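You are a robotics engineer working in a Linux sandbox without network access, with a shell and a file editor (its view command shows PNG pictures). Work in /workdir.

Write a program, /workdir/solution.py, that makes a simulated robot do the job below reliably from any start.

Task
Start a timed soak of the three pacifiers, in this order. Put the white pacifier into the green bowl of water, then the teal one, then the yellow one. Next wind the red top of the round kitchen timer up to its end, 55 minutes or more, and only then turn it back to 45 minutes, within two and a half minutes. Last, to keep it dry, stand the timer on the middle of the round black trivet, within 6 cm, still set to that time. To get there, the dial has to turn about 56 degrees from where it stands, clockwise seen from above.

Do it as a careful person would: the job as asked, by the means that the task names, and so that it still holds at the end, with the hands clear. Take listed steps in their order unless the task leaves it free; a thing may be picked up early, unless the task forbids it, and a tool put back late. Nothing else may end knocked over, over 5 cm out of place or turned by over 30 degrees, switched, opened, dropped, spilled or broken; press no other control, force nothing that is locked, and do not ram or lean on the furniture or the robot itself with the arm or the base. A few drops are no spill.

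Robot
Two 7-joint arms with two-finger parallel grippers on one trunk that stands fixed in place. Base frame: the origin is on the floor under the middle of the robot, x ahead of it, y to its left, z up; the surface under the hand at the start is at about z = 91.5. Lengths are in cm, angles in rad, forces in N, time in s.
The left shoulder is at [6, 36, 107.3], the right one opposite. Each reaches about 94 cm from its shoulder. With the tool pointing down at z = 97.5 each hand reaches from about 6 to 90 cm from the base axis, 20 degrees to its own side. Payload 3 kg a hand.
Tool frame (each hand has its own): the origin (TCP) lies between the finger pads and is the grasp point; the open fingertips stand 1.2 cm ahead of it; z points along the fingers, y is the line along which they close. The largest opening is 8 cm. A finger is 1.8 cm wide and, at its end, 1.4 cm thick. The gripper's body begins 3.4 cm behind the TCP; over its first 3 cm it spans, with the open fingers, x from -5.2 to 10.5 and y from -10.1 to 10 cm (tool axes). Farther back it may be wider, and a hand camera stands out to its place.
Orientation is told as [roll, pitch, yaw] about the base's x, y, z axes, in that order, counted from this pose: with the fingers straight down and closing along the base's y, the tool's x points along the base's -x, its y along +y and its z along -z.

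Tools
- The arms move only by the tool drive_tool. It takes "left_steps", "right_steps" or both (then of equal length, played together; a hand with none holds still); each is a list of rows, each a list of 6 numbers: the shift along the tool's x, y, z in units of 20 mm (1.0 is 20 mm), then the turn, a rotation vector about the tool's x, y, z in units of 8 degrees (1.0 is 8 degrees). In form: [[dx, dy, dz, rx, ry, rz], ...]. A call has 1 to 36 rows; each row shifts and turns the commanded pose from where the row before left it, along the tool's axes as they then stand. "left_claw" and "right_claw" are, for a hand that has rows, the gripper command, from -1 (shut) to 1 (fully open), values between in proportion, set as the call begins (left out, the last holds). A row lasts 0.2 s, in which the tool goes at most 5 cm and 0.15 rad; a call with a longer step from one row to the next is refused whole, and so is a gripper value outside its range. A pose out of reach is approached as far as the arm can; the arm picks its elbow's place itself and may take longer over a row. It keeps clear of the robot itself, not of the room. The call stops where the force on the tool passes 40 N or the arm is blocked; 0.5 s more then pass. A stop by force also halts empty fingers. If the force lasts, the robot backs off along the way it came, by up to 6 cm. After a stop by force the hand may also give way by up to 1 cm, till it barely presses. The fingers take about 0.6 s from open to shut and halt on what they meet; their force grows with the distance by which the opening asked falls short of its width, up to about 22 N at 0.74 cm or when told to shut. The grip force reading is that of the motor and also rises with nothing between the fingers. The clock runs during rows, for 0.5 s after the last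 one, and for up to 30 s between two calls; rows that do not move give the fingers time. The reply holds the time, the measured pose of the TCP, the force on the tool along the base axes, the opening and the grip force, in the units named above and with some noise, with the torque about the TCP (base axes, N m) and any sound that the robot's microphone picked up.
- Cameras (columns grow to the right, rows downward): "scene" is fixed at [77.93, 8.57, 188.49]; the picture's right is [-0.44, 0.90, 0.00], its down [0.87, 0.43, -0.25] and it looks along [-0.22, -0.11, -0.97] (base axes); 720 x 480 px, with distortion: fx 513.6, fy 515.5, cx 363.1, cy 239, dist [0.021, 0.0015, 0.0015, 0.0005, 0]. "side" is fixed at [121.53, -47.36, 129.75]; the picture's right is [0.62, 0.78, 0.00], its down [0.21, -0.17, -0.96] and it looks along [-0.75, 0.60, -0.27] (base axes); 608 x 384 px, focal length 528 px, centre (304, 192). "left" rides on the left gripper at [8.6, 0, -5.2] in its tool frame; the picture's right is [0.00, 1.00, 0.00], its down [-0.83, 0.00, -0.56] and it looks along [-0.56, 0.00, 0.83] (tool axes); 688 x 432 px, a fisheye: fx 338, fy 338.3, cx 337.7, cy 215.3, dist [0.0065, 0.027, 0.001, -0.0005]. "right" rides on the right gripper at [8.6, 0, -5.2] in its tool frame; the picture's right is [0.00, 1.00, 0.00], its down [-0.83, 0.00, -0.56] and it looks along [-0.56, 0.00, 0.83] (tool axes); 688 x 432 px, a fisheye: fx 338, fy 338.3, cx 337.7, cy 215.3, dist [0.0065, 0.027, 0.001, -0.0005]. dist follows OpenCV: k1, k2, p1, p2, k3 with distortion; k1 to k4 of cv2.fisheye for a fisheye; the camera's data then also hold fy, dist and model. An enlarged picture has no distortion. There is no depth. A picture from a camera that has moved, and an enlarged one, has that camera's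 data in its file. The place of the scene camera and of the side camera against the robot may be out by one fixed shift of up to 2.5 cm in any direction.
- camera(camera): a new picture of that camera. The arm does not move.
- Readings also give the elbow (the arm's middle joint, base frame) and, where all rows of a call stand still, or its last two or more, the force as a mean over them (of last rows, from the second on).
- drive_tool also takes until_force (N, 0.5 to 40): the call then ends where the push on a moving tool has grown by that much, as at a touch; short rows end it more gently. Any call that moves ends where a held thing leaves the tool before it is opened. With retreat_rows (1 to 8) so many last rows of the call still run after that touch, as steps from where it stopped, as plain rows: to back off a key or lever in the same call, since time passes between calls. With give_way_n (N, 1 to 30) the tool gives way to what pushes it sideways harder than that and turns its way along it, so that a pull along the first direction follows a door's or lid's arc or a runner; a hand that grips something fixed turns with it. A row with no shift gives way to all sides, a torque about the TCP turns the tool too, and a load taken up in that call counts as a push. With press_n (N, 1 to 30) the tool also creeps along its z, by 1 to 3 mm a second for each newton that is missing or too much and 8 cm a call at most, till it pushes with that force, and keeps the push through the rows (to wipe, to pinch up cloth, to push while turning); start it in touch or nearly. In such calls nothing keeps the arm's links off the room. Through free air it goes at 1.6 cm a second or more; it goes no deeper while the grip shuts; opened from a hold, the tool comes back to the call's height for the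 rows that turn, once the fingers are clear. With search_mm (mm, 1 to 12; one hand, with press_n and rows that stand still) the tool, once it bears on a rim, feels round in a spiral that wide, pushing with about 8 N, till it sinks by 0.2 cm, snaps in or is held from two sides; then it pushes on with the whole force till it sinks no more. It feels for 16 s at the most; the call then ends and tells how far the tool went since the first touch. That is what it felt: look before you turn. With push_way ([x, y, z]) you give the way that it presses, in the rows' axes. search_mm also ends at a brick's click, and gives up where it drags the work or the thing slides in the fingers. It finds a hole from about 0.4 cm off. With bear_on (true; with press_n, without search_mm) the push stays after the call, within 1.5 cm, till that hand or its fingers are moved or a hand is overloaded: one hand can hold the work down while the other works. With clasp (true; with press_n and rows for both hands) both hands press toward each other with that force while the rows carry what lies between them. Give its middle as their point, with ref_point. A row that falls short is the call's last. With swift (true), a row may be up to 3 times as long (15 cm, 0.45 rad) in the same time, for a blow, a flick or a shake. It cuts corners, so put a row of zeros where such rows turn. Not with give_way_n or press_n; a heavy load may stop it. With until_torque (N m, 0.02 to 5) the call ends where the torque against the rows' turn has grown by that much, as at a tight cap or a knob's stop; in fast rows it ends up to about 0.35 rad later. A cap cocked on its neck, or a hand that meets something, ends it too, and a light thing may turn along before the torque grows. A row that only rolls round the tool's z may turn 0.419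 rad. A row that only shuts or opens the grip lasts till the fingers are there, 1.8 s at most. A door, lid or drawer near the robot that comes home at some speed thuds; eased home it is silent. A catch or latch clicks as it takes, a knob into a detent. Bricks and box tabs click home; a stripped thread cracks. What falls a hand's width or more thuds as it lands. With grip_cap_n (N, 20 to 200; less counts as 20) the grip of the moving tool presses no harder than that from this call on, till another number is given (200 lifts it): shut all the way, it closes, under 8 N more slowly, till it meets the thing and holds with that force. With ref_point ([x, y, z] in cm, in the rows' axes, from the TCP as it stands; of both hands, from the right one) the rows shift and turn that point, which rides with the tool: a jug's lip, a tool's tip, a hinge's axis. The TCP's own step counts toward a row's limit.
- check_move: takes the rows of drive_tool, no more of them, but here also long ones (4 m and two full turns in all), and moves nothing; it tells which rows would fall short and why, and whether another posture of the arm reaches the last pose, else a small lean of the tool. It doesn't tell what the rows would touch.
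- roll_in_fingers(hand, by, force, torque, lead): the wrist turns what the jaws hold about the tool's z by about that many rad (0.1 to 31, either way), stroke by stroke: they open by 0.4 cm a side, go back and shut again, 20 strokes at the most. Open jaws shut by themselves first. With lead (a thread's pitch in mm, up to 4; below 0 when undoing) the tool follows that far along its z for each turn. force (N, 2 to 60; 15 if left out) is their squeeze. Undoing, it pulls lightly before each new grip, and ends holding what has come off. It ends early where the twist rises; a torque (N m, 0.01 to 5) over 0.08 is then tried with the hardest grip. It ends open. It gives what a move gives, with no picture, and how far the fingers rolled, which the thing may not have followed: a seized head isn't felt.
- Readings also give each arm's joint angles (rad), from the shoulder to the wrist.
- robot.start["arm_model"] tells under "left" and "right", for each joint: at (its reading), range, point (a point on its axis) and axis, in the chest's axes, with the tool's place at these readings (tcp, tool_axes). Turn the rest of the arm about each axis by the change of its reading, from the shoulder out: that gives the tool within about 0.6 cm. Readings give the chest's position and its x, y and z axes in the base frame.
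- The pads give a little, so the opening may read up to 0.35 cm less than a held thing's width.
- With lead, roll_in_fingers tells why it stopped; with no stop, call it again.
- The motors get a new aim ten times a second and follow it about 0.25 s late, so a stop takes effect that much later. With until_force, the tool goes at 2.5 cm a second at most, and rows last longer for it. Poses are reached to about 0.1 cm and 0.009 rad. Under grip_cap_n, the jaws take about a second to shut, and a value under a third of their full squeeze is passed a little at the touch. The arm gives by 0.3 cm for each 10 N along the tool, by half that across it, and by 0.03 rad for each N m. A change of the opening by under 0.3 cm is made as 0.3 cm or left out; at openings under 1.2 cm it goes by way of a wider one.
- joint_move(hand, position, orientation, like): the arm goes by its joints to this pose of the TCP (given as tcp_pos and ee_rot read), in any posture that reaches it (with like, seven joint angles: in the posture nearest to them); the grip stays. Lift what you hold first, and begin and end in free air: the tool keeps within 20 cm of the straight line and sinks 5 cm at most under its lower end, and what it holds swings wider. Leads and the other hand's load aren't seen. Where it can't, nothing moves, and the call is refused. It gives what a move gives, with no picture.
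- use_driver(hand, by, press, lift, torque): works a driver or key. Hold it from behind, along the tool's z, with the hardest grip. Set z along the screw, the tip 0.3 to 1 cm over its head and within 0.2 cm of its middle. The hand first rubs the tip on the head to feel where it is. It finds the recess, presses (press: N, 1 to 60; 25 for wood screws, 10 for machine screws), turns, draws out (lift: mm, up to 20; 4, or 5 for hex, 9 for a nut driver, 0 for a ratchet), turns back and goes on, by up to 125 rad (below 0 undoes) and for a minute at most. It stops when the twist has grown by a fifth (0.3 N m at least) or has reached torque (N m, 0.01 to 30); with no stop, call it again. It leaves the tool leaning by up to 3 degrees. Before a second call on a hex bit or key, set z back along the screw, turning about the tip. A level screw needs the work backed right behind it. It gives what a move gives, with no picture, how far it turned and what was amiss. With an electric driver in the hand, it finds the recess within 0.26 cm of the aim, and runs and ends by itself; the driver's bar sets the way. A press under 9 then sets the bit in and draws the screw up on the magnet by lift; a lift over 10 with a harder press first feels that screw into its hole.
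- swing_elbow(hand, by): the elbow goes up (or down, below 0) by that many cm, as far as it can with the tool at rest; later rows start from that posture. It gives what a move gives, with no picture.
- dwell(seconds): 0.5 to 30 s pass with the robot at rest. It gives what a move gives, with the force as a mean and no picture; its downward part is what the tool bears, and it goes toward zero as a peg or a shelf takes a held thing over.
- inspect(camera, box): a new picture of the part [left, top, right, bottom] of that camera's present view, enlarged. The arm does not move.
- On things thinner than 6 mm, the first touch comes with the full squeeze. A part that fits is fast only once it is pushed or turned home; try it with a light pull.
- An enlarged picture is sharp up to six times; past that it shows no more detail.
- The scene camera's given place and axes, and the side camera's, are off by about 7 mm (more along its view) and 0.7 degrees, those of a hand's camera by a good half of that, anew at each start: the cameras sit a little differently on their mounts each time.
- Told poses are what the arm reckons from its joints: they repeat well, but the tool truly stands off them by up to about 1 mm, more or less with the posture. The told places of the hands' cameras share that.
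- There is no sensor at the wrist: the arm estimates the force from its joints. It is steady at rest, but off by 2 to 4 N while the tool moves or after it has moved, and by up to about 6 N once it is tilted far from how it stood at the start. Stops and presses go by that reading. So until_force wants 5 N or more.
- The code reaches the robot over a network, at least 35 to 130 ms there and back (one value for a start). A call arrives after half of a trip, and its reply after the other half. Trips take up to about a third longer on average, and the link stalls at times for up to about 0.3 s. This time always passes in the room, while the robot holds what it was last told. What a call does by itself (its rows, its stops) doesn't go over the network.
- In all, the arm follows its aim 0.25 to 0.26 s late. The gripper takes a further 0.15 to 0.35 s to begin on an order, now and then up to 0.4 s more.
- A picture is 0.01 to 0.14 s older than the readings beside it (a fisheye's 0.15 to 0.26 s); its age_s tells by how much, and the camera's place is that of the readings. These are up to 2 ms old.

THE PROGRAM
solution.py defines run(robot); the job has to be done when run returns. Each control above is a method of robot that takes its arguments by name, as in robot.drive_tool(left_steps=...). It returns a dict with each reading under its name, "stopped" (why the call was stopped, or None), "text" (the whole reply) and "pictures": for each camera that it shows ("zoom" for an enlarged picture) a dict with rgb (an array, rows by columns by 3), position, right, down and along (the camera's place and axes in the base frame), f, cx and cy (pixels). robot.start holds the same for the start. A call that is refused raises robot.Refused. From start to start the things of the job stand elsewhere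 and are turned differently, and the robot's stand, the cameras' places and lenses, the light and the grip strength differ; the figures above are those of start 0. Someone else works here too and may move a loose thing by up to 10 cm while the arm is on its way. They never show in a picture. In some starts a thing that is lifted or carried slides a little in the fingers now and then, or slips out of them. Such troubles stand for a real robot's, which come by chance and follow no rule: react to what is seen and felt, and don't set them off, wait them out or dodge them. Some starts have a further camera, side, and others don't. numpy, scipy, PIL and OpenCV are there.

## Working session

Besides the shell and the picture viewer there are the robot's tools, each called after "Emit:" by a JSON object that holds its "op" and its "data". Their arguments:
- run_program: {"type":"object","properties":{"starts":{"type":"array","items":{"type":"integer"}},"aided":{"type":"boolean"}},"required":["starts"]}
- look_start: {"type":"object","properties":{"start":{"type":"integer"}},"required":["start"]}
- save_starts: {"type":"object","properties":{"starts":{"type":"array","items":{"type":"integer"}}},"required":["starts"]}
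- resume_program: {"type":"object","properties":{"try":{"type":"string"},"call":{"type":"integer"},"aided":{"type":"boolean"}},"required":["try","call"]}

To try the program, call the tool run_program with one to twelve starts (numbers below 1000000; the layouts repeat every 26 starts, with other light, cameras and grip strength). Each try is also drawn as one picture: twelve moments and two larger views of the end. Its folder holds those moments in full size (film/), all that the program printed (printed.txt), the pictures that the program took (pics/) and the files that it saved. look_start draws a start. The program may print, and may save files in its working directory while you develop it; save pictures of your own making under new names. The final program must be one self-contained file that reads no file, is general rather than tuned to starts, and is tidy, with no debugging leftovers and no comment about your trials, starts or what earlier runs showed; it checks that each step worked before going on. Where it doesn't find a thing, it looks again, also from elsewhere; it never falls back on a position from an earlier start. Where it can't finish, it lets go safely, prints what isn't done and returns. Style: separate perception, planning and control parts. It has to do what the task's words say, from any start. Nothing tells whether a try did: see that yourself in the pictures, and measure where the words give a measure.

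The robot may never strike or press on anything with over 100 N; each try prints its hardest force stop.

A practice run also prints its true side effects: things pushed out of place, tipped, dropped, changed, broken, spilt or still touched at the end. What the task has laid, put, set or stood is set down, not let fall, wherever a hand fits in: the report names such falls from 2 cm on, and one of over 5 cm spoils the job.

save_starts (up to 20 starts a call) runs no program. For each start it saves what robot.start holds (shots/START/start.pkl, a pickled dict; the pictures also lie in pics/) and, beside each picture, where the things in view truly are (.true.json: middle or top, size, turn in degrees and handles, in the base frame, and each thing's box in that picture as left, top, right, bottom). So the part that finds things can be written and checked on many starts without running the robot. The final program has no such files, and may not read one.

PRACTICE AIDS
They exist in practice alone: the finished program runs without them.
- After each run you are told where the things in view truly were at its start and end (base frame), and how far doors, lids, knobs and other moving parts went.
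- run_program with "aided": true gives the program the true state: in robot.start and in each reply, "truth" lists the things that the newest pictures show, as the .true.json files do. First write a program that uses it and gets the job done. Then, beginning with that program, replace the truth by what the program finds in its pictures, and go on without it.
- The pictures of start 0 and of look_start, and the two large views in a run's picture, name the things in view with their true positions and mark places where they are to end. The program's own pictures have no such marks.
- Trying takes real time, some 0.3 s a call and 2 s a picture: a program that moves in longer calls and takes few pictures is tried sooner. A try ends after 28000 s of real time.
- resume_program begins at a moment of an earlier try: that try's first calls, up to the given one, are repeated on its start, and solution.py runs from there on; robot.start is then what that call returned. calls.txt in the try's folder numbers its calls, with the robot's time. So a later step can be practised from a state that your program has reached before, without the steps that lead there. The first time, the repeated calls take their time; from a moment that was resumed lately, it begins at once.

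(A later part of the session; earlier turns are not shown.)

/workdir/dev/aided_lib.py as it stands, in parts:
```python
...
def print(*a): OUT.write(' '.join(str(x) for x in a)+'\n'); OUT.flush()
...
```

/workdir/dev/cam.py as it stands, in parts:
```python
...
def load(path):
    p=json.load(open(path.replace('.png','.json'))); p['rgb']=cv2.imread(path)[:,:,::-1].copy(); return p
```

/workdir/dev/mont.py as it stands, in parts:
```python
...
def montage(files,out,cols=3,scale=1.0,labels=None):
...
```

```bash
cd /workdir; for d in runs/008*; do echo $d; grep "GRIP" $d/log.txt | cut -c1-220; done
```

```text
runs/008_start16
GRIP plain 0.2 0 0 0.94 28.6 [1.3, -1.0, 0.1]  [63.0, -18.3, 93.6] 1.0 0
GRIP plain 0.2 0 0.3 0.92 28.8 [0.8, -1.0, -0.1]  [63.1, -18.5, 93.6] 1.0 0
GRIP plain 0.2 0.4 0 0.92 28.9 [1.2, -0.9, 2.2]  [63.0, -18.5, 93.6] 1.0 0
GRIP plain 0.2 -0.3 0 0.9 28.8 [-2.0, -0.8, 2.2] stopped in row 1 (right hand): the force on the tool passed  [63.3, -18.5, 93.6] -14.0 1
GRIP plain 0.2 0 -0.3 0.97 29.4 [0.7, -0.4, 1.4]  [63.2, -18.5, 93.6] 0.0 0
GRIP plain 0.45 0 0 0.97 28.7 [0.5, -1.9, 0.7]  [63.2, -18.4, 93.6] 0.0 0
GRIP stage 0.2 0 0 0.99 29.3 [2.0, -2.3, -0.3]  [63.2, -18.3, 93.6] 0.0 1
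GRIP stage 0.2 0 0.3 0.99 28.5 [1.0, -2.5, 0.7]  [63.2, -18.3, 93.6] 0.0 1
GRIP stage 0.2 0.4 0 0.97 28.9 [0.3, -1.0, 0.1]  [63.2, -18.3, 93.6] 0.0 1
GRIP stage 0.2 -0.3 0 0.9 28.9 [-1.2, -1.3, 8.7]  [63.3, -18.3, 93.6] 0.0 2
GRIP stage 0.2 0 -0.3 0.97 28.5 [0.7, -2.1, 0.1]  [63.2, -18.3, 93.6] 0.0 0
GRIP stage 0.45 0 0 0.97 29.4 [3.2, -2.2, 2.8]  [63.2, -18.2, 93.6] 0.0 0
GRIP width 0.2 0 0 1.38 4.2 [1.9, -2.7, 0.1]  [63.2, -18.2, 93.6] 0.0 1
GRIP width 0.2 0 0.3 1.38 3.7 [2.4, -0.9, 0.8]  [63.2, -18.1, 93.6] 0.0 0
GRIP width 0.2 0.4 0 1.38 3.3 [0.6, -1.0, 0.9]  [63.2, -18.1, 93.6] 0.0 1
GRIP width 0.2 -0.3 0 1.03 18.7 [-0.1, -1.1, 5.5]  [63.3, -18.0, 93.5] 0.0 0
GRIP width 0.2 0 -0.3 1.33 5.4 [2.2, -0.3, -0.1]  [63.3, -18.0, 93.6] 0.0 1
GRIP width 0.45 0 0 1.38 4.7 [2.1, -0.8, 0.9]  [63.3, -18.0, 93.6] 0.0 0
GRIP cap 0.2 0 0 1.17 14.0 [1.9, -2.0, 0.2]  [63.3, -17.9, 93.6] 0.0 1
GRIP cap 0.2 0 0.3 1.17 14.6 [0.6, -0.6, 1.2]  [63.3, -17.9, 93.6] 0.0 1
GRIP cap 0.2 0.4 0 1.17 13.9 [0.3, -1.2, 0.5]  [63.3, -17.9, 93.6] 0.0 1
GRIP cap 0.2 -0.3 0 1.01 16.1 [1.1, -2.2, 3.1] stopped in row 1 (right hand): the force on the tool passed  [63.4, -17.9, 93.6] 0.0 0
GRIP cap 0.2 0 -0.3 1.15 14.4 [-0.5, -0.7, -1.0]  [63.4, -17.9, 93.6] 0.0 1
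GRIP cap 0.45 0 0 1.15 13.8 [0.9, -3.3, 0.9]  [63.4, -17.8, 93.6] 0.0 1
runs/008_start5
GRIP plain 0.2 0 0 0.83 31.1 [-2.2, 0.2, 2.6]  [63.6, -23.3, 93.6] 12.0 3
GRIP plain 0.2 0 0.3 0.83 30.9 [-2.7, 0.2, 3.8]  [63.5, -23.3, 93.6] 0.0 1
GRIP plain 0.2 0.4 0 0.83 31.0 [-2.6, 1.0, -0.8]  [63.5, -23.3, 93.6] 1.0 0
GRIP plain 0.2 -0.3 0 0.97 30.5 [-2.9, 0.4, 5.5]  [63.5, -23.3, 93.6] -11.0 1
GRIP plain 0.2 0 -0.3 0.9 30.9 [-0.5, -0.8, -1.5]  [63.6, -23.4, 93.6] 9.0 1
GRIP plain 0.45 0 0 0.86 30.9 [-3.7, 1.9, 3.0]  [63.7, -23.4, 93.6] 3.0 1
GRIP stage 0.2 0 0 0.86 31.3 [-0.9, 0.1, 0.1]  [63.9, -23.3, 93.6] -2.0 1
GRIP stage 0.2 0 0.3 0.86 31.5 [-1.5, 2.1, 1.2]  [64.0, -23.3, 93.6] 1.0 0
GRIP stage 0.2 0.4 0 0.83 31.5 [-3.1, 0.5, -0.5]  [64.0, -23.3, 93.6] -1.0 0
GRIP stage 0.2 -0.3 0 0.97 30.7 [-5.3, 0.8, 4.5]  [64.0, -23.2, 93.6] -5.0 1
GRIP stage 0.2 0 -0.3 0.83 30.5 [-3.2, -1.0, 0.7]  [63.9, -23.4, 93.6] 5.0 1
GRIP stage 0.45 0 0 0.83 30.5 [-3.3, 1.8, 2.8]  [63.9, -23.4, 93.6] 1.0 1
GRIP width 0.2 0 0 1.3 1.7 [-2.1, 0.4, 0.4]  [63.9, -23.4, 93.6] 0.0 0
GRIP width 0.2 0 0.3 1.01 20.7 [-3.5, 0.5, -0.1]  [63.9, -23.4, 93.6] -1.0 0
GRIP width 0.2 0.4 0 0.94 19.3 [-2.1, 1.3, -0.9]  [64.0, -23.4, 93.6] 0.0 0
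GRIP width 0.2 -0.3 0 1.3 0.4 [-1.5, -0.1, 0.3] stopped in row 1 (right hand): the held thing left the tool; [64.1, -23.5, 93.6] -24.0 1
GRIP width 0.2 0 -0.3 0.97 30.9 [-3.0, 0.8, -0.5] stopped in row 1 (right hand): the held thing left the tool; [64.1, -23.5, 93.6] 0.0 1
GRIP width 0.45 0 0 0.97 31.0 [-3.3, 0.8, -0.3] stopped in row 1 (right hand): the held thing left the tool; [64.1, -23.6, 93.6] 1.0 0
GRIP cap 0.2 0 0 1.12 17.6 [-2.2, 0.4, 0.0]  [64.1, -23.6, 93.6] 0.0 1
GRIP cap 0.2 0 0.3 1.12 16.4 [-2.3, 0.1, -1.6]  [64.1, -23.6, 93.6] 0.0 1
GRIP cap 0.2 0.4 0 1.15 14.6 [-3.2, 0.0, 0.1]  [64.1, -23.6, 93.6] 0.0 1
GRIP cap 0.2 -0.3 0 1.04 17.9 [-2.4, 2.0, 1.2]  [64.0, -23.6, 93.6] -5.0 0
GRIP cap 0.2 0 -0.3 1.12 15.6 [-2.2, 0.4, 0.5]  [64.1, -23.6, 93.6] -1.0 1
GRIP cap 0.45 0 0 1.15 14.5 [-2.7, 2.0, -0.4]  [64.1, -23.6, 93.6] 0.0 0
```

```bash
cd /workdir; ls; ls dev runs; cat dev/cam.py; cat dev/aided_lib.py
```

```text
dev
pics
runs
shots
solution.py
start0
dev:
aided.py
aided_lib.py
base.py
cam.py
m1.png
m2.png
mont.py
summ.py
t1.py
t2.py

runs:
002_start0
003_start0
004_start0
005_start1
005_start13
005_start15
005_start16
005_start19
005_start3
005_start5
005_start6
006_start1
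006_start13
007_start1
007_start13
008_start16
008_start5
import numpy as np, cv2, json
class Cam:
    def __init__(s,p):
        s.o=np.array(p['position'],float); s.R=np.array([p['right'],p['down'],p['along']],float)
        s.K=np.array([[p['f'],0,p['cx']],[0,p.get('fy',p['f']),p['cy']],[0,0,1.]])
        s.model=p.get('model'); s.d=np.array(p.get('dist',[0]*5),float); s.rgb=p.get('rgb')
    def proj(s,X):
        X=np.asarray(X,float); c=(X.reshape(-1,3)-s.o)@s.R.T
        if s.model=='fisheye':
            r=np.hypot(c[:,0],c[:,1])+1e-12; t=np.arctan2(r,c[:,2]); k=s.d
            td=t*(1+k[0]*t**2+k[1]*t**4+k[2]*t**6+k[3]*t**8); xy=c[:,:2]*(td/r)[:,None]
        else:
            x,y=c[:,0]/c[:,2],c[:,1]/c[:,2]; r2=x*x+y*y; k1,k2,p1,p2,k3=s.d
            g=1+k1*r2+k2*r2**2+k3*r2**3
            xy=np.stack([x*g+2*p1*x*y+p2*(r2+2*x*x),y*g+p1*(r2+2*y*y)+2*p2*x*y],1)
        return (xy*[s.K[0,0],s.K[1,1]]+s.K[:2,2]).reshape(X.shape[:-1]+(2,))
    def ray(s,uv):
        uv=np.asarray(uv,float); u=uv.reshape(-1,1,2)
        n=(cv2.fisheye.undistortPoints(u,s.K,s.d) if s.model=='fisheye' else cv2.undistortPoints(u,s.K,s.d)).reshape(-1,2)
        v=np.c_[n,np.ones(len(n))]@s.R; v/=np.linalg.norm(v,axis=1)[:,None]
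        return v.reshape(uv.shape[:-1]+(3,))
    def at(s,uv,z):
        v=s.ray(uv); return s.o+v*((z-s.o[2])/v[...,2])[...,None]
def load(path):
    p=json.load(open(path.replace('.png','.json'))); p['rgb']=cv2.imread(path)[:,:,::-1].copy(); return p
import numpy as np, cv2, json, pickle
from scipy.spatial.transform import Rotation as Rot
DOWN=np.diag([-1.,1.,-1.])
S={'right':np.array([6,-36.,107.3]),'left':np.array([6,36.,107.3])}
SG={'right':1,'left':-1}
def axes(yaw,lean): return Rot.from_euler('ZY',[yaw,lean]).as_matrix()@DOWN
def bearing(h,p): return np.arctan2(p[1]-S[h][1],p[0]-S[h][0])
def stretch(h,p,yaw,lean):
    z=axes(yaw,lean)[:,2]; v=np.array(p)-20.7*z-S[h]; al=v@z
    return np.hypot(np.linalg.norm(v-al*z)-8.8,al)
def far(h,p): return bearing(h,p)+SG[h]*np.pi
def lean_for(h,pts,lo=0.2):
    for l in np.arange(lo,0.66,0.05):
        if max(stretch(h,p,far(h,p),l) for p in pts)<70.3: break
    return l
OUT=open('log.txt','w')
def print(*a): OUT.write(' '.join(str(x) for x in a)+'\n'); OUT.flush()
class A:
    def __init__(s,robot):
        s.r=robot; s.last=robot.start; s.yaw={'left':0.,'right':0.}; s.truth=robot.start['truth']; s.n=0; s.log=[]; s.known={}
        s.update(robot.start)
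    def update(s,rep):
        ps=[t for t in rep['truth'] if t['name']=='pacifier']
        for t in rep['truth']:
            if t['name'] in('cereal bowl','dial','kitchen timer','trivet','baby bottle') and 'centre' in t: s.put(t['name'],t)
        if 'white' not in s.known:
            ps=sorted({tuple(t['centre']):t for t in ps}.values(),key=lambda t:t['centre'][1])
            for n,t in zip(('yellow','white','teal'),ps): s.known[n]=t
        else:
            from scipy.optimize import linear_sum_assignment
            ps=list({tuple(t['centre']):t for t in ps}.values()); N=('yellow','white','teal')
            if ps:
                C=np.array([[np.linalg.norm(np.subtract(t['centre'],s.known[n]['centre']))**.5 for t in ps] for n in N])
                for i,j in zip(*linear_sum_assignment(C)): s.put(N[i],ps[j])
    def put(s,n,t):
        if n in s.known and np.linalg.norm(np.subtract(t['centre'],s.known[n]['centre']))>1 and n!='dial': print('   MOVED',n,s.known[n]['centre'],t['centre'],t.get('yaw'),t.get('tilt'),'t',s.last['time'])
        s.known[n]=t
    def c(s,n): return np.array(s.known[n]['centre'],float)
    def look(s,cam,tag):
        rep=s.r.camera(camera=cam); s.update(rep)
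        s.log.append(dict(tag=tag,cam=cam,pic=rep['pictures'][cam],truth=rep['truth'],known=dict(s.known),last={k:v for k,v in s.last.items() if k not in('pictures','truth','text')}))
        return rep
    def pose(s,h):
        R=Rot.from_euler('xyz',s.last[h+'_ee_rot']).as_matrix()@DOWN
        y,l,_=Rot.from_matrix(R@DOWN).as_euler('ZYX'); y+=2*np.pi*round((s.yaw[h]-y)/2/np.pi)
        return np.array(s.last[h+'_tcp_pos'],float),R,y,l
    def drive(s,h,rows,**kw):
        rep=s.r.drive_tool(**{h+'_steps':rows},**kw); s.last=rep
        extra=[l for l in rep['text'].split('\n') if not l.startswith(('left','right','chest','time','stops so'))]
        if extra: print('   !!',extra)
        return rep
    def move(s,h,p,yaw,lean,step=4.,turn=.14,**kw):
        p=np.array(p,float); p0,R,y0,l0=s.pose(h)
        n=max(1,int(np.ceil(max(np.linalg.norm(p-p0)/step,np.hypot(yaw-y0,lean-l0)/turn)))); rows=[]
        for i in range(1,n+1):
            Rn=axes(y0+(yaw-y0)*i/n,l0+(lean-l0)*i/n)
            rows.append([float(x) for x in np.r_[R.T@(p-p0)/n/2,np.degrees(Rot.from_matrix(R.T@Rn).as_rotvec())/8]]); R=Rn
        s.yaw[h]=yaw
        for i in range(0,n,36):
            rep=s.drive(h,rows[i:i+36],**kw)
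            if rep['stopped']: break
        q,_,y,l=s.pose(h)
        print(f"{rep['time']:.1f} move",h,p.round(1),round(yaw,2),round(lean,2),'err',(q-p).round(2),round(y-yaw,3),'F',rep[h+'_force'],'w',rep[h+'_gripper_width'],'st',round(stretch(h,p,yaw,lean),1),'q7',rep[h+'_joint angles'][6])
        return rep
    def grip(s,h,w):
        rep=s.drive(h,[[0]*6],**{h+'_claw':w/4-1}); print(f"{rep['time']:.1f} grip",w,rep[h+'_gripper_width'],rep[h+'_gripper_force'],rep[h+'_force']); return rep[h+'_gripper_width']
def up(d): return np.array([0,0,d])
def pacifier(a,name,k):
    h='right'
    def teat():
        t=a.known[name]; y=np.radians(t['yaw']); return a.c(name)*[1,1,0]+[-.4*np.sin(y),.4*np.cos(y),94.85]
    for hov in (10,4):
        for _ in range(3):
            P=teat(); l=lean_for(h,[P+up(10)]); y=far(h,P); G=P-.3*axes(y,l)[:,2]
            a.move(h,G+up(hov),y,l,right_claw=0.); a.look(h,f'{name} hover{hov}')
            if np.linalg.norm(teat()-P)<.5: break
    a.move(h,G,y,l,step=1.5); a.look(h,f'{name} at'); a.grip(h,0)
    a.move(h,G+up(7),y,l,step=2.5); a.look(h,f'{name} lifted')
    def spot(): return a.c('cereal bowl')*[1,1,0]+2.4*np.array([np.cos(2.1*k+.3),np.sin(2.1*k+.3),0])+up(102.2)
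    for _ in range(3):
        if a.last[h+'_gripper_width']<.3: break
        B=spot(); l=lean_for(h,[B]); y=far(h,B); a.move(h,B,y,l,step=2.5); a.look(h,f'{name} bowl')
        if np.linalg.norm(spot()-B)<.5: break
    if a.last[h+'_gripper_width']<.3:
        print('LOST',name); a.r.dwell(seconds=1); p,_,y,l=a.pose(h); a.move(h,p+up(4),y,l,right_claw=1.); a.look(h,'lost'); a.look('scene','lost'); print(a.known[name]); return False
    a.move(h,B-up(3.5),y,l,step=2); a.move(h,B-up(6.3),y,l,step=.4,until_force=5); a.look(h,f'{name} down')
    a.grip(h,2.4); a.move(h,B+up(2),y,l,step=2); a.look(h,f'{name} placed'); print('  ',a.known[name]['centre'],a.known[name]['tilt'],a.c('cereal bowl'))
    return True
def run(robot):
    a=A(robot)
    try: job(a)
    finally: pickle.dump(a.log,open('log.pkl','wb'))
```

```bash
cd /workdir; cat dev/aided.py | sed -n '/def job/,$p'; cat solution.py | tail -80; cat dev/mont.py; cat dev/t2.py; cat shots/0/pics/000_scene.true.json | head -100
```

```text
def job(a):
    a.move('left',[40,38,124],0,0); a.move('right',[42,-38,124],1.5,0); a.look('scene','start')
    a.move('right',[64,-14,116],far('right',[64,-14]),.45); a.look('right','survey')
    for k,n in enumerate(('white','teal','yellow')):
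        for _ in range(2):
            if pacifier(a,n,k): break
    p,_,y,l=a.pose('right'); a.move('right',[64,-14,116],y,.45); a.look('right','survey'); a.move('right',[42,-38,124],y,0); a.look('scene','mid')
    h='left'
    def T(): return a.c('kitchen timer')*[1,1,0]+up(96.5)
    def dial(): print('      dial',a.known['dial']['now'],a.known['kitchen timer']['yaw'],a.known['kitchen timer']['centre']); return a.known['dial']['now']
    for hov,y in ((11,0.),(4,0.6)):
        for _ in range(3):
            P=T(); a.move(h,P+up(hov),y,0); a.look(h,f'timer hover{hov}')
            if np.linalg.norm(T()-P)<.5: break
    a.move(h,P,y,0,step=1.5); a.look(h,'timer at')
    top=bearing(h,P)+1.8
    def turn(deg,y0,press):
        a.move(h,T(),y0,0); a.look(h,'timer pre'); a.grip(h,0); n=int(np.ceil(abs(deg)/6))
        rep=a.drive(h,[[0]*6]*4+[[0,0,0,0,0,deg/8/n]]*n+[[0]*6],press_n=press); print('turn',deg,rep[h+'_tcp_pos'],rep[h+'_force'],rep[h+'_moment']); a.yaw[h]=y0-np.radians(deg)
        a.grip(h,8); a.look(h,'timer post'); dial()
    turn(351-dial(),top,12); a.move(h,T(),top,0); a.look(h,'timer read')
    d=272-dial(); turn(d,top+np.radians(d),12)
    a.move(h,T(),top,0); a.grip(h,0); P=T(); a.move(h,P+up(3.5),top,0,step=1.5); a.look(h,'timer lifted')
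    for _ in range(3):
        V=a.c('trivet')*[1,1,0]+up(100); a.move(h,V,top,0,step=2.5); a.look(h,'timer trivet')
        if np.linalg.norm(a.c('trivet')[:2]-V[:2])<.5 or a.last['left_gripper_width']<1: break
    a.move(h,V-up(2.4),top,0,step=.4,until_force=5); a.grip(h,8); a.look(h,'timer placed'); a.move(h,V+up(9),top,0,step=2); a.look(h,'timer end'); dial()
    a.move('left',[40,38,124],0,0); a.look('scene','end')
            from scipy.optimize import linear_sum_assignment
            ps=list({tuple(t['centre']):t for t in ps}.values()); N=('yellow','white','teal')
            if ps:
                C=np.array([[np.linalg.norm(np.subtract(t['centre'],s.known[n]['centre']))**.5 for t in ps] for n in N])
                for i,j in zip(*linear_sum_assignment(C)): s.put(N[i],ps[j])
    def put(s,n,t):
        if n in s.known and np.linalg.norm(np.subtract(t['centre'],s.known[n]['centre']))>1 and n!='dial': print('   MOVED',n,s.known[n]['centre'],t['centre'],t.get('yaw'),t.get('tilt'),'t',s.last['time'])
        s.known[n]=t
    def c(s,n): return np.array(s.known[n]['centre'],float)
    def look(s,cam,tag):
        rep=s.r.camera(camera=cam); s.update(rep)
        s.log.append(dict(tag=tag,cam=cam,pic=rep['pictures'][cam],truth=rep['truth'],known=dict(s.known),last={k:v for k,v in s.last.items() if k not in('pictures','truth','text')}))
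        return rep
    def pose(s,h):
        R=Rot.from_euler('xyz',s.last[h+'_ee_rot']).as_matrix()@DOWN
        y,l,_=Rot.from_matrix(R@DOWN).as_euler('ZYX'); y+=2*np.pi*round((s.yaw[h]-y)/2/np.pi)
        return np.array(s.last[h+'_tcp_pos'],float),R,y,l
    def drive(s,h,rows,**kw):
        rep=s.r.drive_tool(**{h+'_steps':rows},**kw); s.last=rep
        extra=[l for l in rep['text'].split('\n') if not l.startswith(('left','right','chest','time','stops so'))]
        if extra: print('   !!',extra)
        return rep
    def move(s,h,p,yaw,lean,step=4.,turn=.14,**kw):
        p=np.array(p,float); p0,R,y0,l0=s.pose(h)
        n=max(1,int(np.ceil(max(np.linalg.norm(p-p0)/step,np.hypot(yaw-y0,lean-l0)/turn)))); rows=[]
        for i in range(1,n+1):
            Rn=axes(y0+(yaw-y0)*i/n,l0+(lean-l0)*i/n)
            rows.append([float(x) for x in np.r_[R.T@(p-p0)/n/2,np.degrees(Rot.from_matrix(R.T@Rn).as_rotvec())/8]]); R=Rn
        s.yaw[h]=yaw
        for i in range(0,n,36):
            rep=s.drive(h,rows[i:i+36],**kw)
            if rep['stopped']: break
        q,_,y,l=s.pose(h)
        print(f"{rep['time']:.1f} move",h,p.round(1),round(yaw,2),round(lean,2),'err',(q-p).round(2),round(y-yaw,3),'F',rep[h+'_force'],'w',rep[h+'_gripper_width'],'st',round(stretch(h,p,yaw,lean),1),'q7',rep[h+'_joint angles'][6])
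        return rep
    def grip(s,h,w):
        rep=s.drive(h,[[0]*6],**{h+'_claw':w/4-1}); print(f"{rep['time']:.1f} grip",w,rep[h+'_gripper_width'],rep[h+'_gripper_force'],rep[h+'_force']); return rep[h+'_gripper_width']
def up(d): return np.array([0,0,d])
def pacifier(a,name,k):
    h='right'
    def teat():
        t=a.known[name]; y=np.radians(t['yaw']); return a.c(name)*[1,1,0]+[-.4*np.sin(y),.4*np.cos(y),94.85]
    for hov in (10,4):
        for _ in range(3):
            P=teat(); l=lean_for(h,[P+up(10)]); y=far(h,P); G=P-.3*axes(y,l)[:,2]
            a.move(h,G+up(hov),y,l,right_claw=0.); a.look(h,f'{name} hover{hov}')
            if np.linalg.norm(teat()-P)<.5: break
    a.move(h,G,y,l,step=1.5); a.look(h,f'{name} at'); a.grip(h,0)
    a.move(h,G+up(7),y,l,step=2.5); a.look(h,f'{name} lifted')
    def spot(): return a.c('cereal bowl')*[1,1,0]+2.4*np.array([np.cos(2.1*k+.3),np.sin(2.1*k+.3),0])+up(102.2)
    for _ in range(3):
        if a.last[h+'_gripper_width']<.3: break
        B=spot(); l=lean_for(h,[B]); y=far(h,B); a.move(h,B,y,l,step=2.5); a.look(h,f'{name} bowl')
        if np.linalg.norm(spot()-B)<.5: break
    if a.last[h+'_gripper_width']<.3:
        print('LOST',name); a.r.dwell(seconds=1); p,_,y,l=a.pose(h); a.move(h,p+up(4),y,l,right_claw=1.); a.look(h,'lost'); a.look('scene','lost'); print(a.known[name]); return False
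    a.move(h,B-up(3.5),y,l,step=2); a.move(h,B-up(6.3),y,l,step=.4,until_force=5); a.look(h,f'{name} down')
    a.grip(h,2.4); a.move(h,B+up(2),y,l,step=2); a.look(h,f'{name} placed'); print('  ',a.known[name]['centre'],a.known[name]['tilt'],a.c('cereal bowl'))
    return True
def run(robot):
    a=A(robot)
    try: job(a)
    finally: pickle.dump(a.log,open('log.pkl','wb'))
def job(a):
    h='right'; a.move('left',[40,38,124],0,0); a.move('right',[52,-30,114],1.5,0)
    name='yellow'
    def teat():
        t=a.known[name]; y=np.radians(t['yaw']); return a.c(name)*[1,1,0]+[-.4*np.sin(y),.4*np.cos(y),94.85]
    P=teat(); a.move(h,P+up(6),far(h,P),.2,right_claw=0.)
    for mode in ('plain','stage','width','cap'):
        for l,dz,dx in ((.2,0,0),(.2,0,.3),(.2,.4,0),(.2,-.3,0),(.2,0,-.3),(.45,0,0)):
            P=teat(); y=far(h,P)+(-.5 if dz<0 else 0); G=P+(-.3-dz)*axes(y,l)[:,2]+dx*axes(y,l)[:,0]
            a.move(h,G+up(2.5),y,l,right_claw=0.); a.move(h,G,y,l,step=1.5); y0=a.known[name]['yaw']
            if mode=='stage': a.grip(h,2.1)
            if mode=='cap': a.drive(h,[[0]*6],right_claw=-1,grip_cap_n=20)
            elif mode=='width': a.grip(h,2.1); a.grip(h,1.25)
            else: a.grip(h,0)
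            r=a.last; a.look(h,'g'); t=a.known[name]
            print('GRIP',mode,l,dz,dx,r['right_gripper_width'],r['right_gripper_force'],r['right_force'],(r['stopped'] or '')[:60],t['centre'],t['yaw']-y0,t['tilt'])
            a.grip(h,4)
import sys,cv2,numpy as np
def montage(files,out,cols=3,scale=1.0,labels=None):
    ims=[]
    for i,f in enumerate(files):
        im=cv2.imread(f) if isinstance(f,str) else f
        if im is None: continue
        im=cv2.resize(im,None,fx=scale,fy=scale,interpolation=cv2.INTER_AREA if scale<1 else cv2.INTER_CUBIC)
        lab=labels[i] if labels else (f if isinstance(f,str) else str(i))
        cv2.putText(im,lab[-40:],(3,14),0,0.45,(0,255,255),1)
        ims.append(im)
    h=max(i.shape[0] for i in ims);w=max(i.shape[1] for i in ims)
    rows=(len(ims)+cols-1)//cols
    M=np.zeros((rows*h,cols*w,3),np.uint8)
    for k,im in enumerate(ims):
        M[k//cols*h:k//cols*h+im.shape[0],k%cols*w:k%cols*w+im.shape[1]]=im
    cv2.imwrite(out,M)
if __name__=='__main__':
    montage(sys.argv[4:],sys.argv[1],int(sys.argv[2]),float(sys.argv[3]))
from cam import *
import pickle
from scipy.spatial.transform import Rotation as Rot
from mont import montage
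DOWN=np.diag([-1.,1.,-1.])
ims=[];labs=[]
for s in range(12):
    d=pickle.load(open(f'../shots/{s}/start.pkl','rb'))
    for h in('left','right'):
        p=d['pictures'][h]; c=Cam(p); R=Rot.from_euler('xyz',d[h+'_ee_rot']).as_matrix()@DOWN; t=np.array(d[h+'_tcp_pos'])
        print(s,h,(R.T@(c.o-t)).round(2),(c.R@R)[2].round(3),p['f'],p['cx'],p['cy'],p.get('model'),p['rgb'].shape,d[h+'_gripper_width'])
        y=np.arange(-7,7,0.02); z=np.arange(2.5,-3.5,-0.02)
        X=np.stack(np.broadcast_arrays(0.9,y[None,:],z[:,None]),-1)@R.T+t
        uv=c.proj(X).astype(np.float32); im=cv2.remap(c.rgb,uv[...,0],uv[...,1],cv2.INTER_LINEAR)[:,:,::-1].copy()
        for k in range(0,700,50): im[::4,k]=(0,255,0)
        for k in range(25,300,50): im[k,::4]=(0,255,0)
        ims.append(im);labs.append(f'{s}{h}')
montage(ims,'m1.png',3,0.9,labs)
{"time_s": 0.0, "things": [{"name": "pacifier", "centre": [65.0, -8.4, 93.5], "size": [4.8, 4.4, 4.1], "yaw": 0.0, "tilt": 0, "foot_top_z": [91.5, 95.6], "box": [302, 245, 327, 271]}, {"name": "cereal bowl", "centre": [82.4, -9.8, 94.3], "size": [15.0, 14.6, 5.6], "yaw": -125.0, "tilt": 0, "foot_top_z": [91.5, 97.1], "box": [212, 294, 299, 383]}, {"name": "pacifier", "centre": [81.0, 6.6, 93.5], "size": [4.8, 4.4, 4.1], "yaw": 0.0, "tilt": 0, "foot_top_z": [91.5, 95.6], "box": [333, 360, 360, 389]}, {"name": "pacifier", "centre": [63.0, -18.4, 93.5], "size": [4.8, 4.4, 4.1], "yaw": 0.0, "tilt": 0, "foot_top_z": [91.5, 95.6], "box": [261, 214, 285, 239]}, {"name": "dial", "centre": [68.0, 7.0, 96.3], "moves": "turns", "axis": [0.0, 0.0, -1.0], "pivot": [68.0, 7.0, 95.4], "now": 289.3, "shut_open": [0.0, 355.0], "box": [362, 288, 398, 325]}, {"name": "kitchen timer", "centre": [68.0, 7.0, 93.2], "size": [6.2, 6.2, 3.4], "yaw": 0.0, "tilt": 0, "foot_top_z":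 [91.5, 94.9], "box": [362, 309, 394, 326]}, {"name": "trivet", "top": [68.0, 26.0, 93.3], "size": [12.2, 12.2], "yaw": 0.0}, {"name": "bottle teat", "centre": [70.5, 42.0, 105.1], "size": [4.9, 4.9, 5.4], "yaw": 0.0, "tilt": 0, "foot_top_z": [102.4, 107.8], "box": [561, 400, 597, 436]}, {"name": "muffin box lid", "centre": [80.1, -42.0, 98.4], "handles": [[89.0, -47.4, 95.8]], "moves": "turns", "axis": [-0.52, -0.86, 0.0], "pivot": [71.7, -37.0, 95.6], "now": -0.0, "shut_open": [0.0, 150.0], "box": [19, 145, 200, 359]}, {"name": "trivet", "centre": [68.0, 26.0, 92.4], "size": [18.0, 18.0, 1.8], "yaw": 0.0, "tilt": 0, "foot_top_z": [91.5, 93.3], "box": [424, 305, 526, 410]}, {"name": "muffin", "centre": [74.0, -43.6, 95.4], "corners": [[73.2, -39.8, 95.4], [70.3, -44.4, 95.4], [74.9, -47.3, 95.4], [77.8, -42.7, 95.4]], "top_z": 98.5, "box": [97, 193, 143, 235]}, {"name": "muffin", "centre": [69.9, -50.5, 95.4], "corners": [[70.7, -46.8, 95.4], [66.1, -49.6, 95.4], [69.0, -54.2, 95.4], [73.6, -51.4, 95.4]], "top_z": 98.5, "box": [78, 159, 123, 200]}, {"name": "baby bottle", "centre": [70.5, 42.0, 97.6], "size": [6.0, 5.8, 12.2], "yaw": 0.0, "tilt": 0, "foot_top_z": [91.5, 103.7], "box": [535, 393, 583, 436]}, {"name": "muffin box", "centre": [80.0, -42.0, 93.5], "size": [35.0, 18.5, 4.0], "yaw": 59.0, "tilt": 0, "foot_top_z": [91.5, 95.5], "box": [22, 146, 201, 359]}, {"name": "muffin", "centre": [85.6, -41.0, 95.4], "corners": [[83.0, -38.2, 95.4], [82.8, -43.7, 95.4], [88.2, -43.8, 95.4], [88.4, -38.4, 95.4]], "top_z": 98.5, "box": [72, 254, 120, 298]}, {"name": "paper towel", "centre": [51.2, -49.5, 91.6], "corners": [[49.0, -37.0, 91.5], [39.0, -46.0, 91.5], [53.4, -62.0, 91.5], [63.4, -53.0, 91.7]], "top_z": 91.7, "own_corners": [[39.0, -46.0, 91.5], [53.4, -62.0, 91.5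], [63.4, -53.0, 91.7], [49.0, -37.0, 91.5]], "lies_open": 1.0, "box": [108, 88, 218, 153]}]}
```

```bash
cd /workdir; python3 dev/mont.py dev/m1.png 3 0.8 shots/{0,1,2,3,4,5,6,7,8,9,10,11}/pics/000_scene.png; python3 dev/mont.py dev/m2.png 3 0.8 shots/{12,13,14,15,16,17,18,19}/pics/000_scene.png
```

```text
(no output)
```

View /workdir/dev/m1.png

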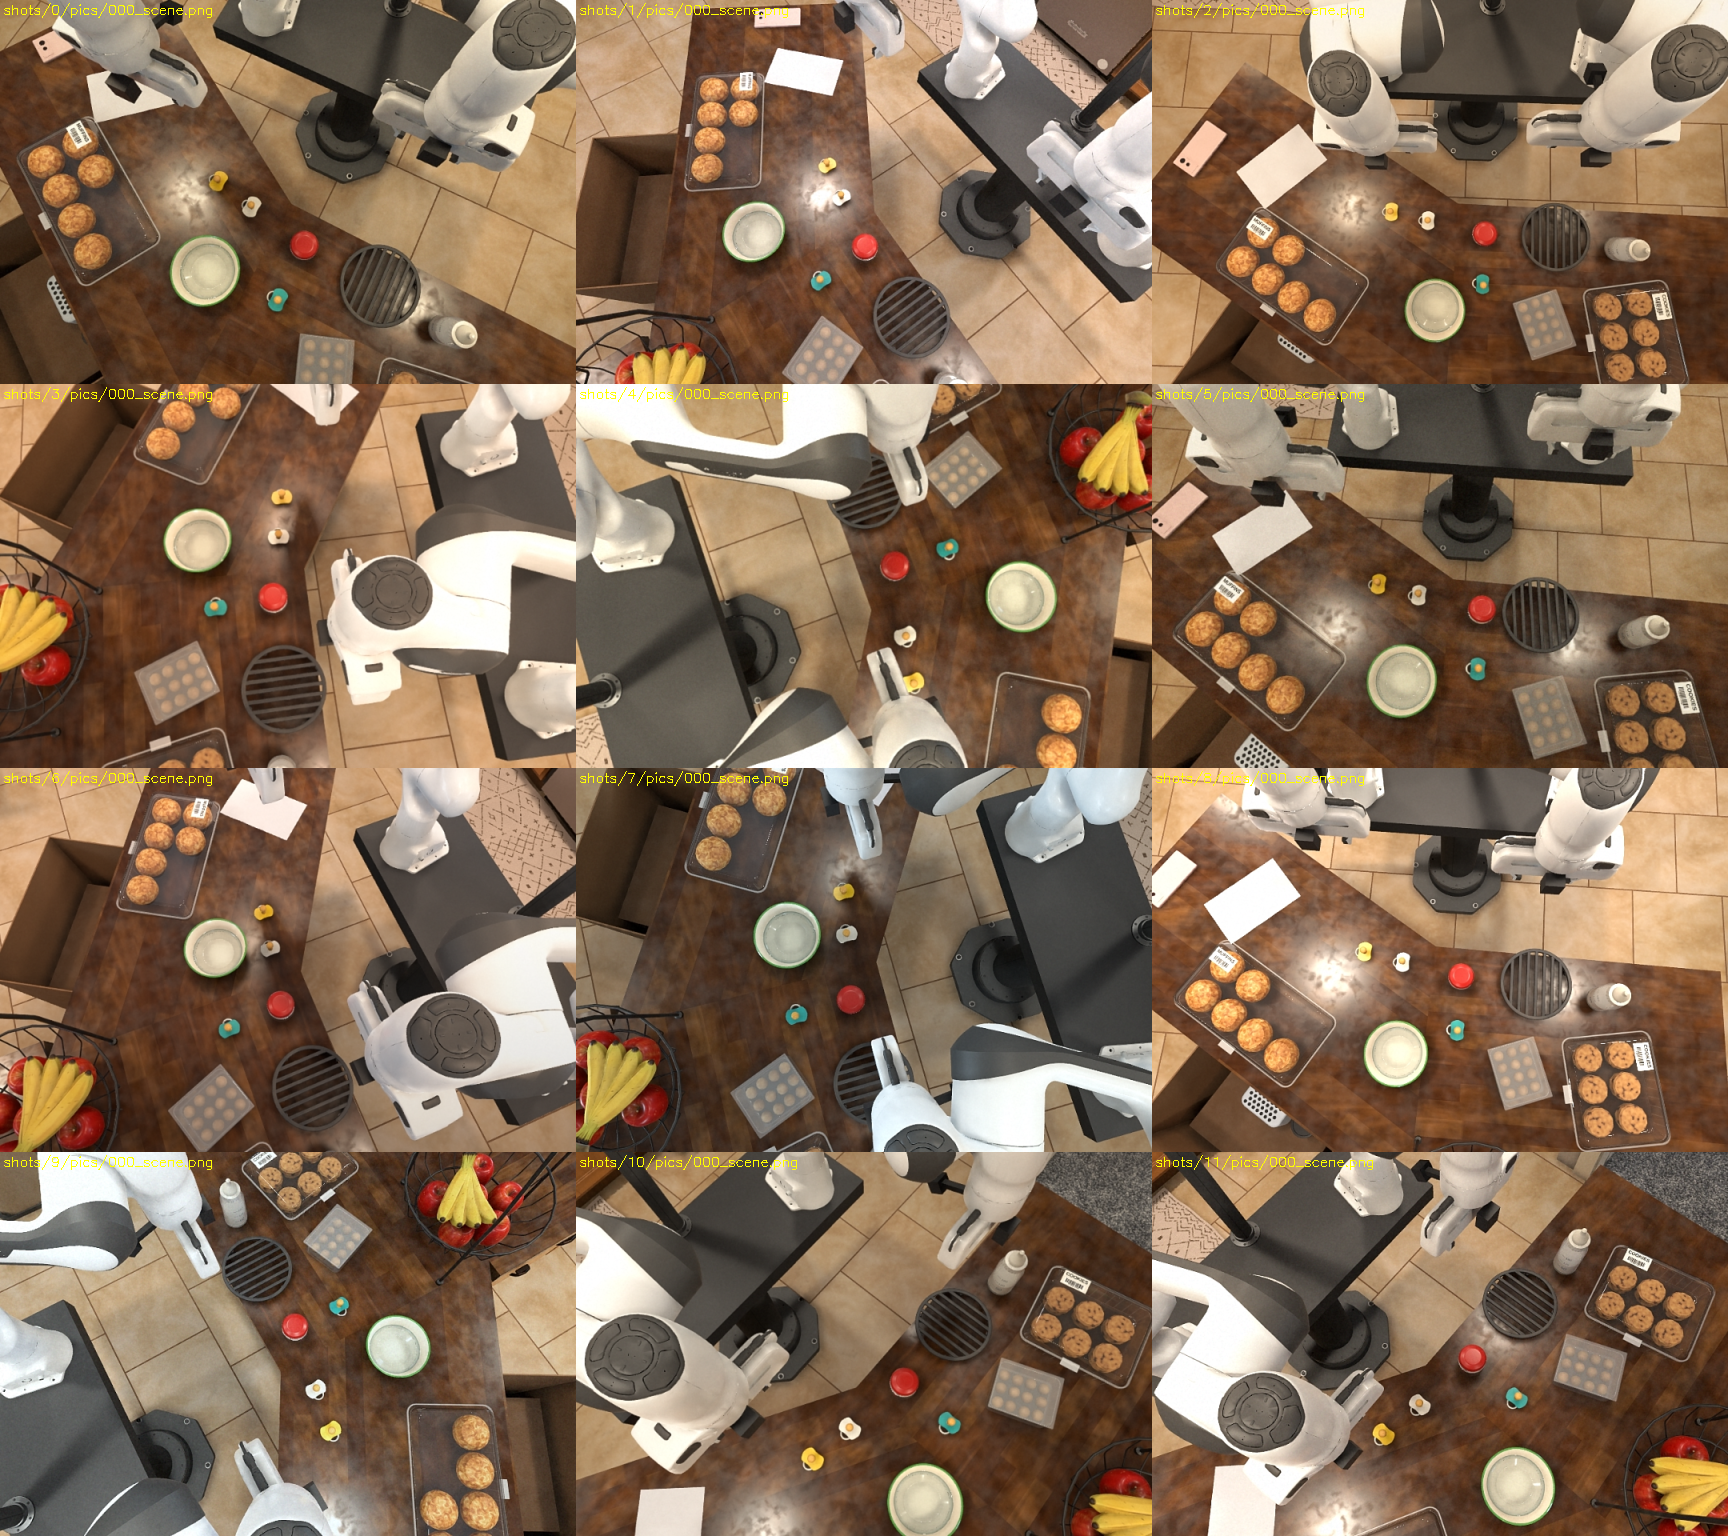

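```bash
cd /workdir/dev; cat > v1.py <<'E'
import sys,pickle,numpy as np
from mont import montage
L=pickle.load(open(sys.argv[1],'rb'))
print([ (i,l['tag']) for i,l in enumerate(L)])
idx=[int(x) for x in sys.argv[2].split(',')]
montage([L[i]['pic']['rgb'][:,:,::-1].copy() for i in idx],'m1.png',3,float(sys.argv[3]) if len(sys.argv)>3 else .85,[L[i]['tag'] for i in idx])
E
python3 v1.py ../runs/005_start1/log.pkl 1,2,3,4,5,6,7,8,10,21,22,23
```

```text
[(0, 'start'), (1, 'survey'), (2, 'white hover10'), (3, 'white hover4'), (4, 'white at'), (5, 'white lifted'), (6, 'white bowl'), (7, 'white down'), (8, 'white placed'), (9, 'teal hover10'), (10, 'teal hover4'), (11, 'teal at'), (12, 'teal lifted'), (13, 'teal bowl'), (14, 'teal down'), (15, 'teal placed'), (16, 'yellow hover10'), (17, 'yellow hover4'), (18, 'yellow at'), (19, 'yellow lifted'), (20, 'yellow bowl'), (21, 'yellow down'), (22, 'yellow placed'), (23, 'survey'), (24, 'mid'), (25, 'timer hover11'), (26, 'timer hover4'), (27, 'timer at'), (28, 'timer pre'), (29, 'timer post'), (30, 'timer read'), (31, 'timer pre'), (32, 'timer post'), (33, 'timer lifted'), (34, 'timer trivet'), (35, 'timer placed'), (36, 'timer end'), (37, 'end')]
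```

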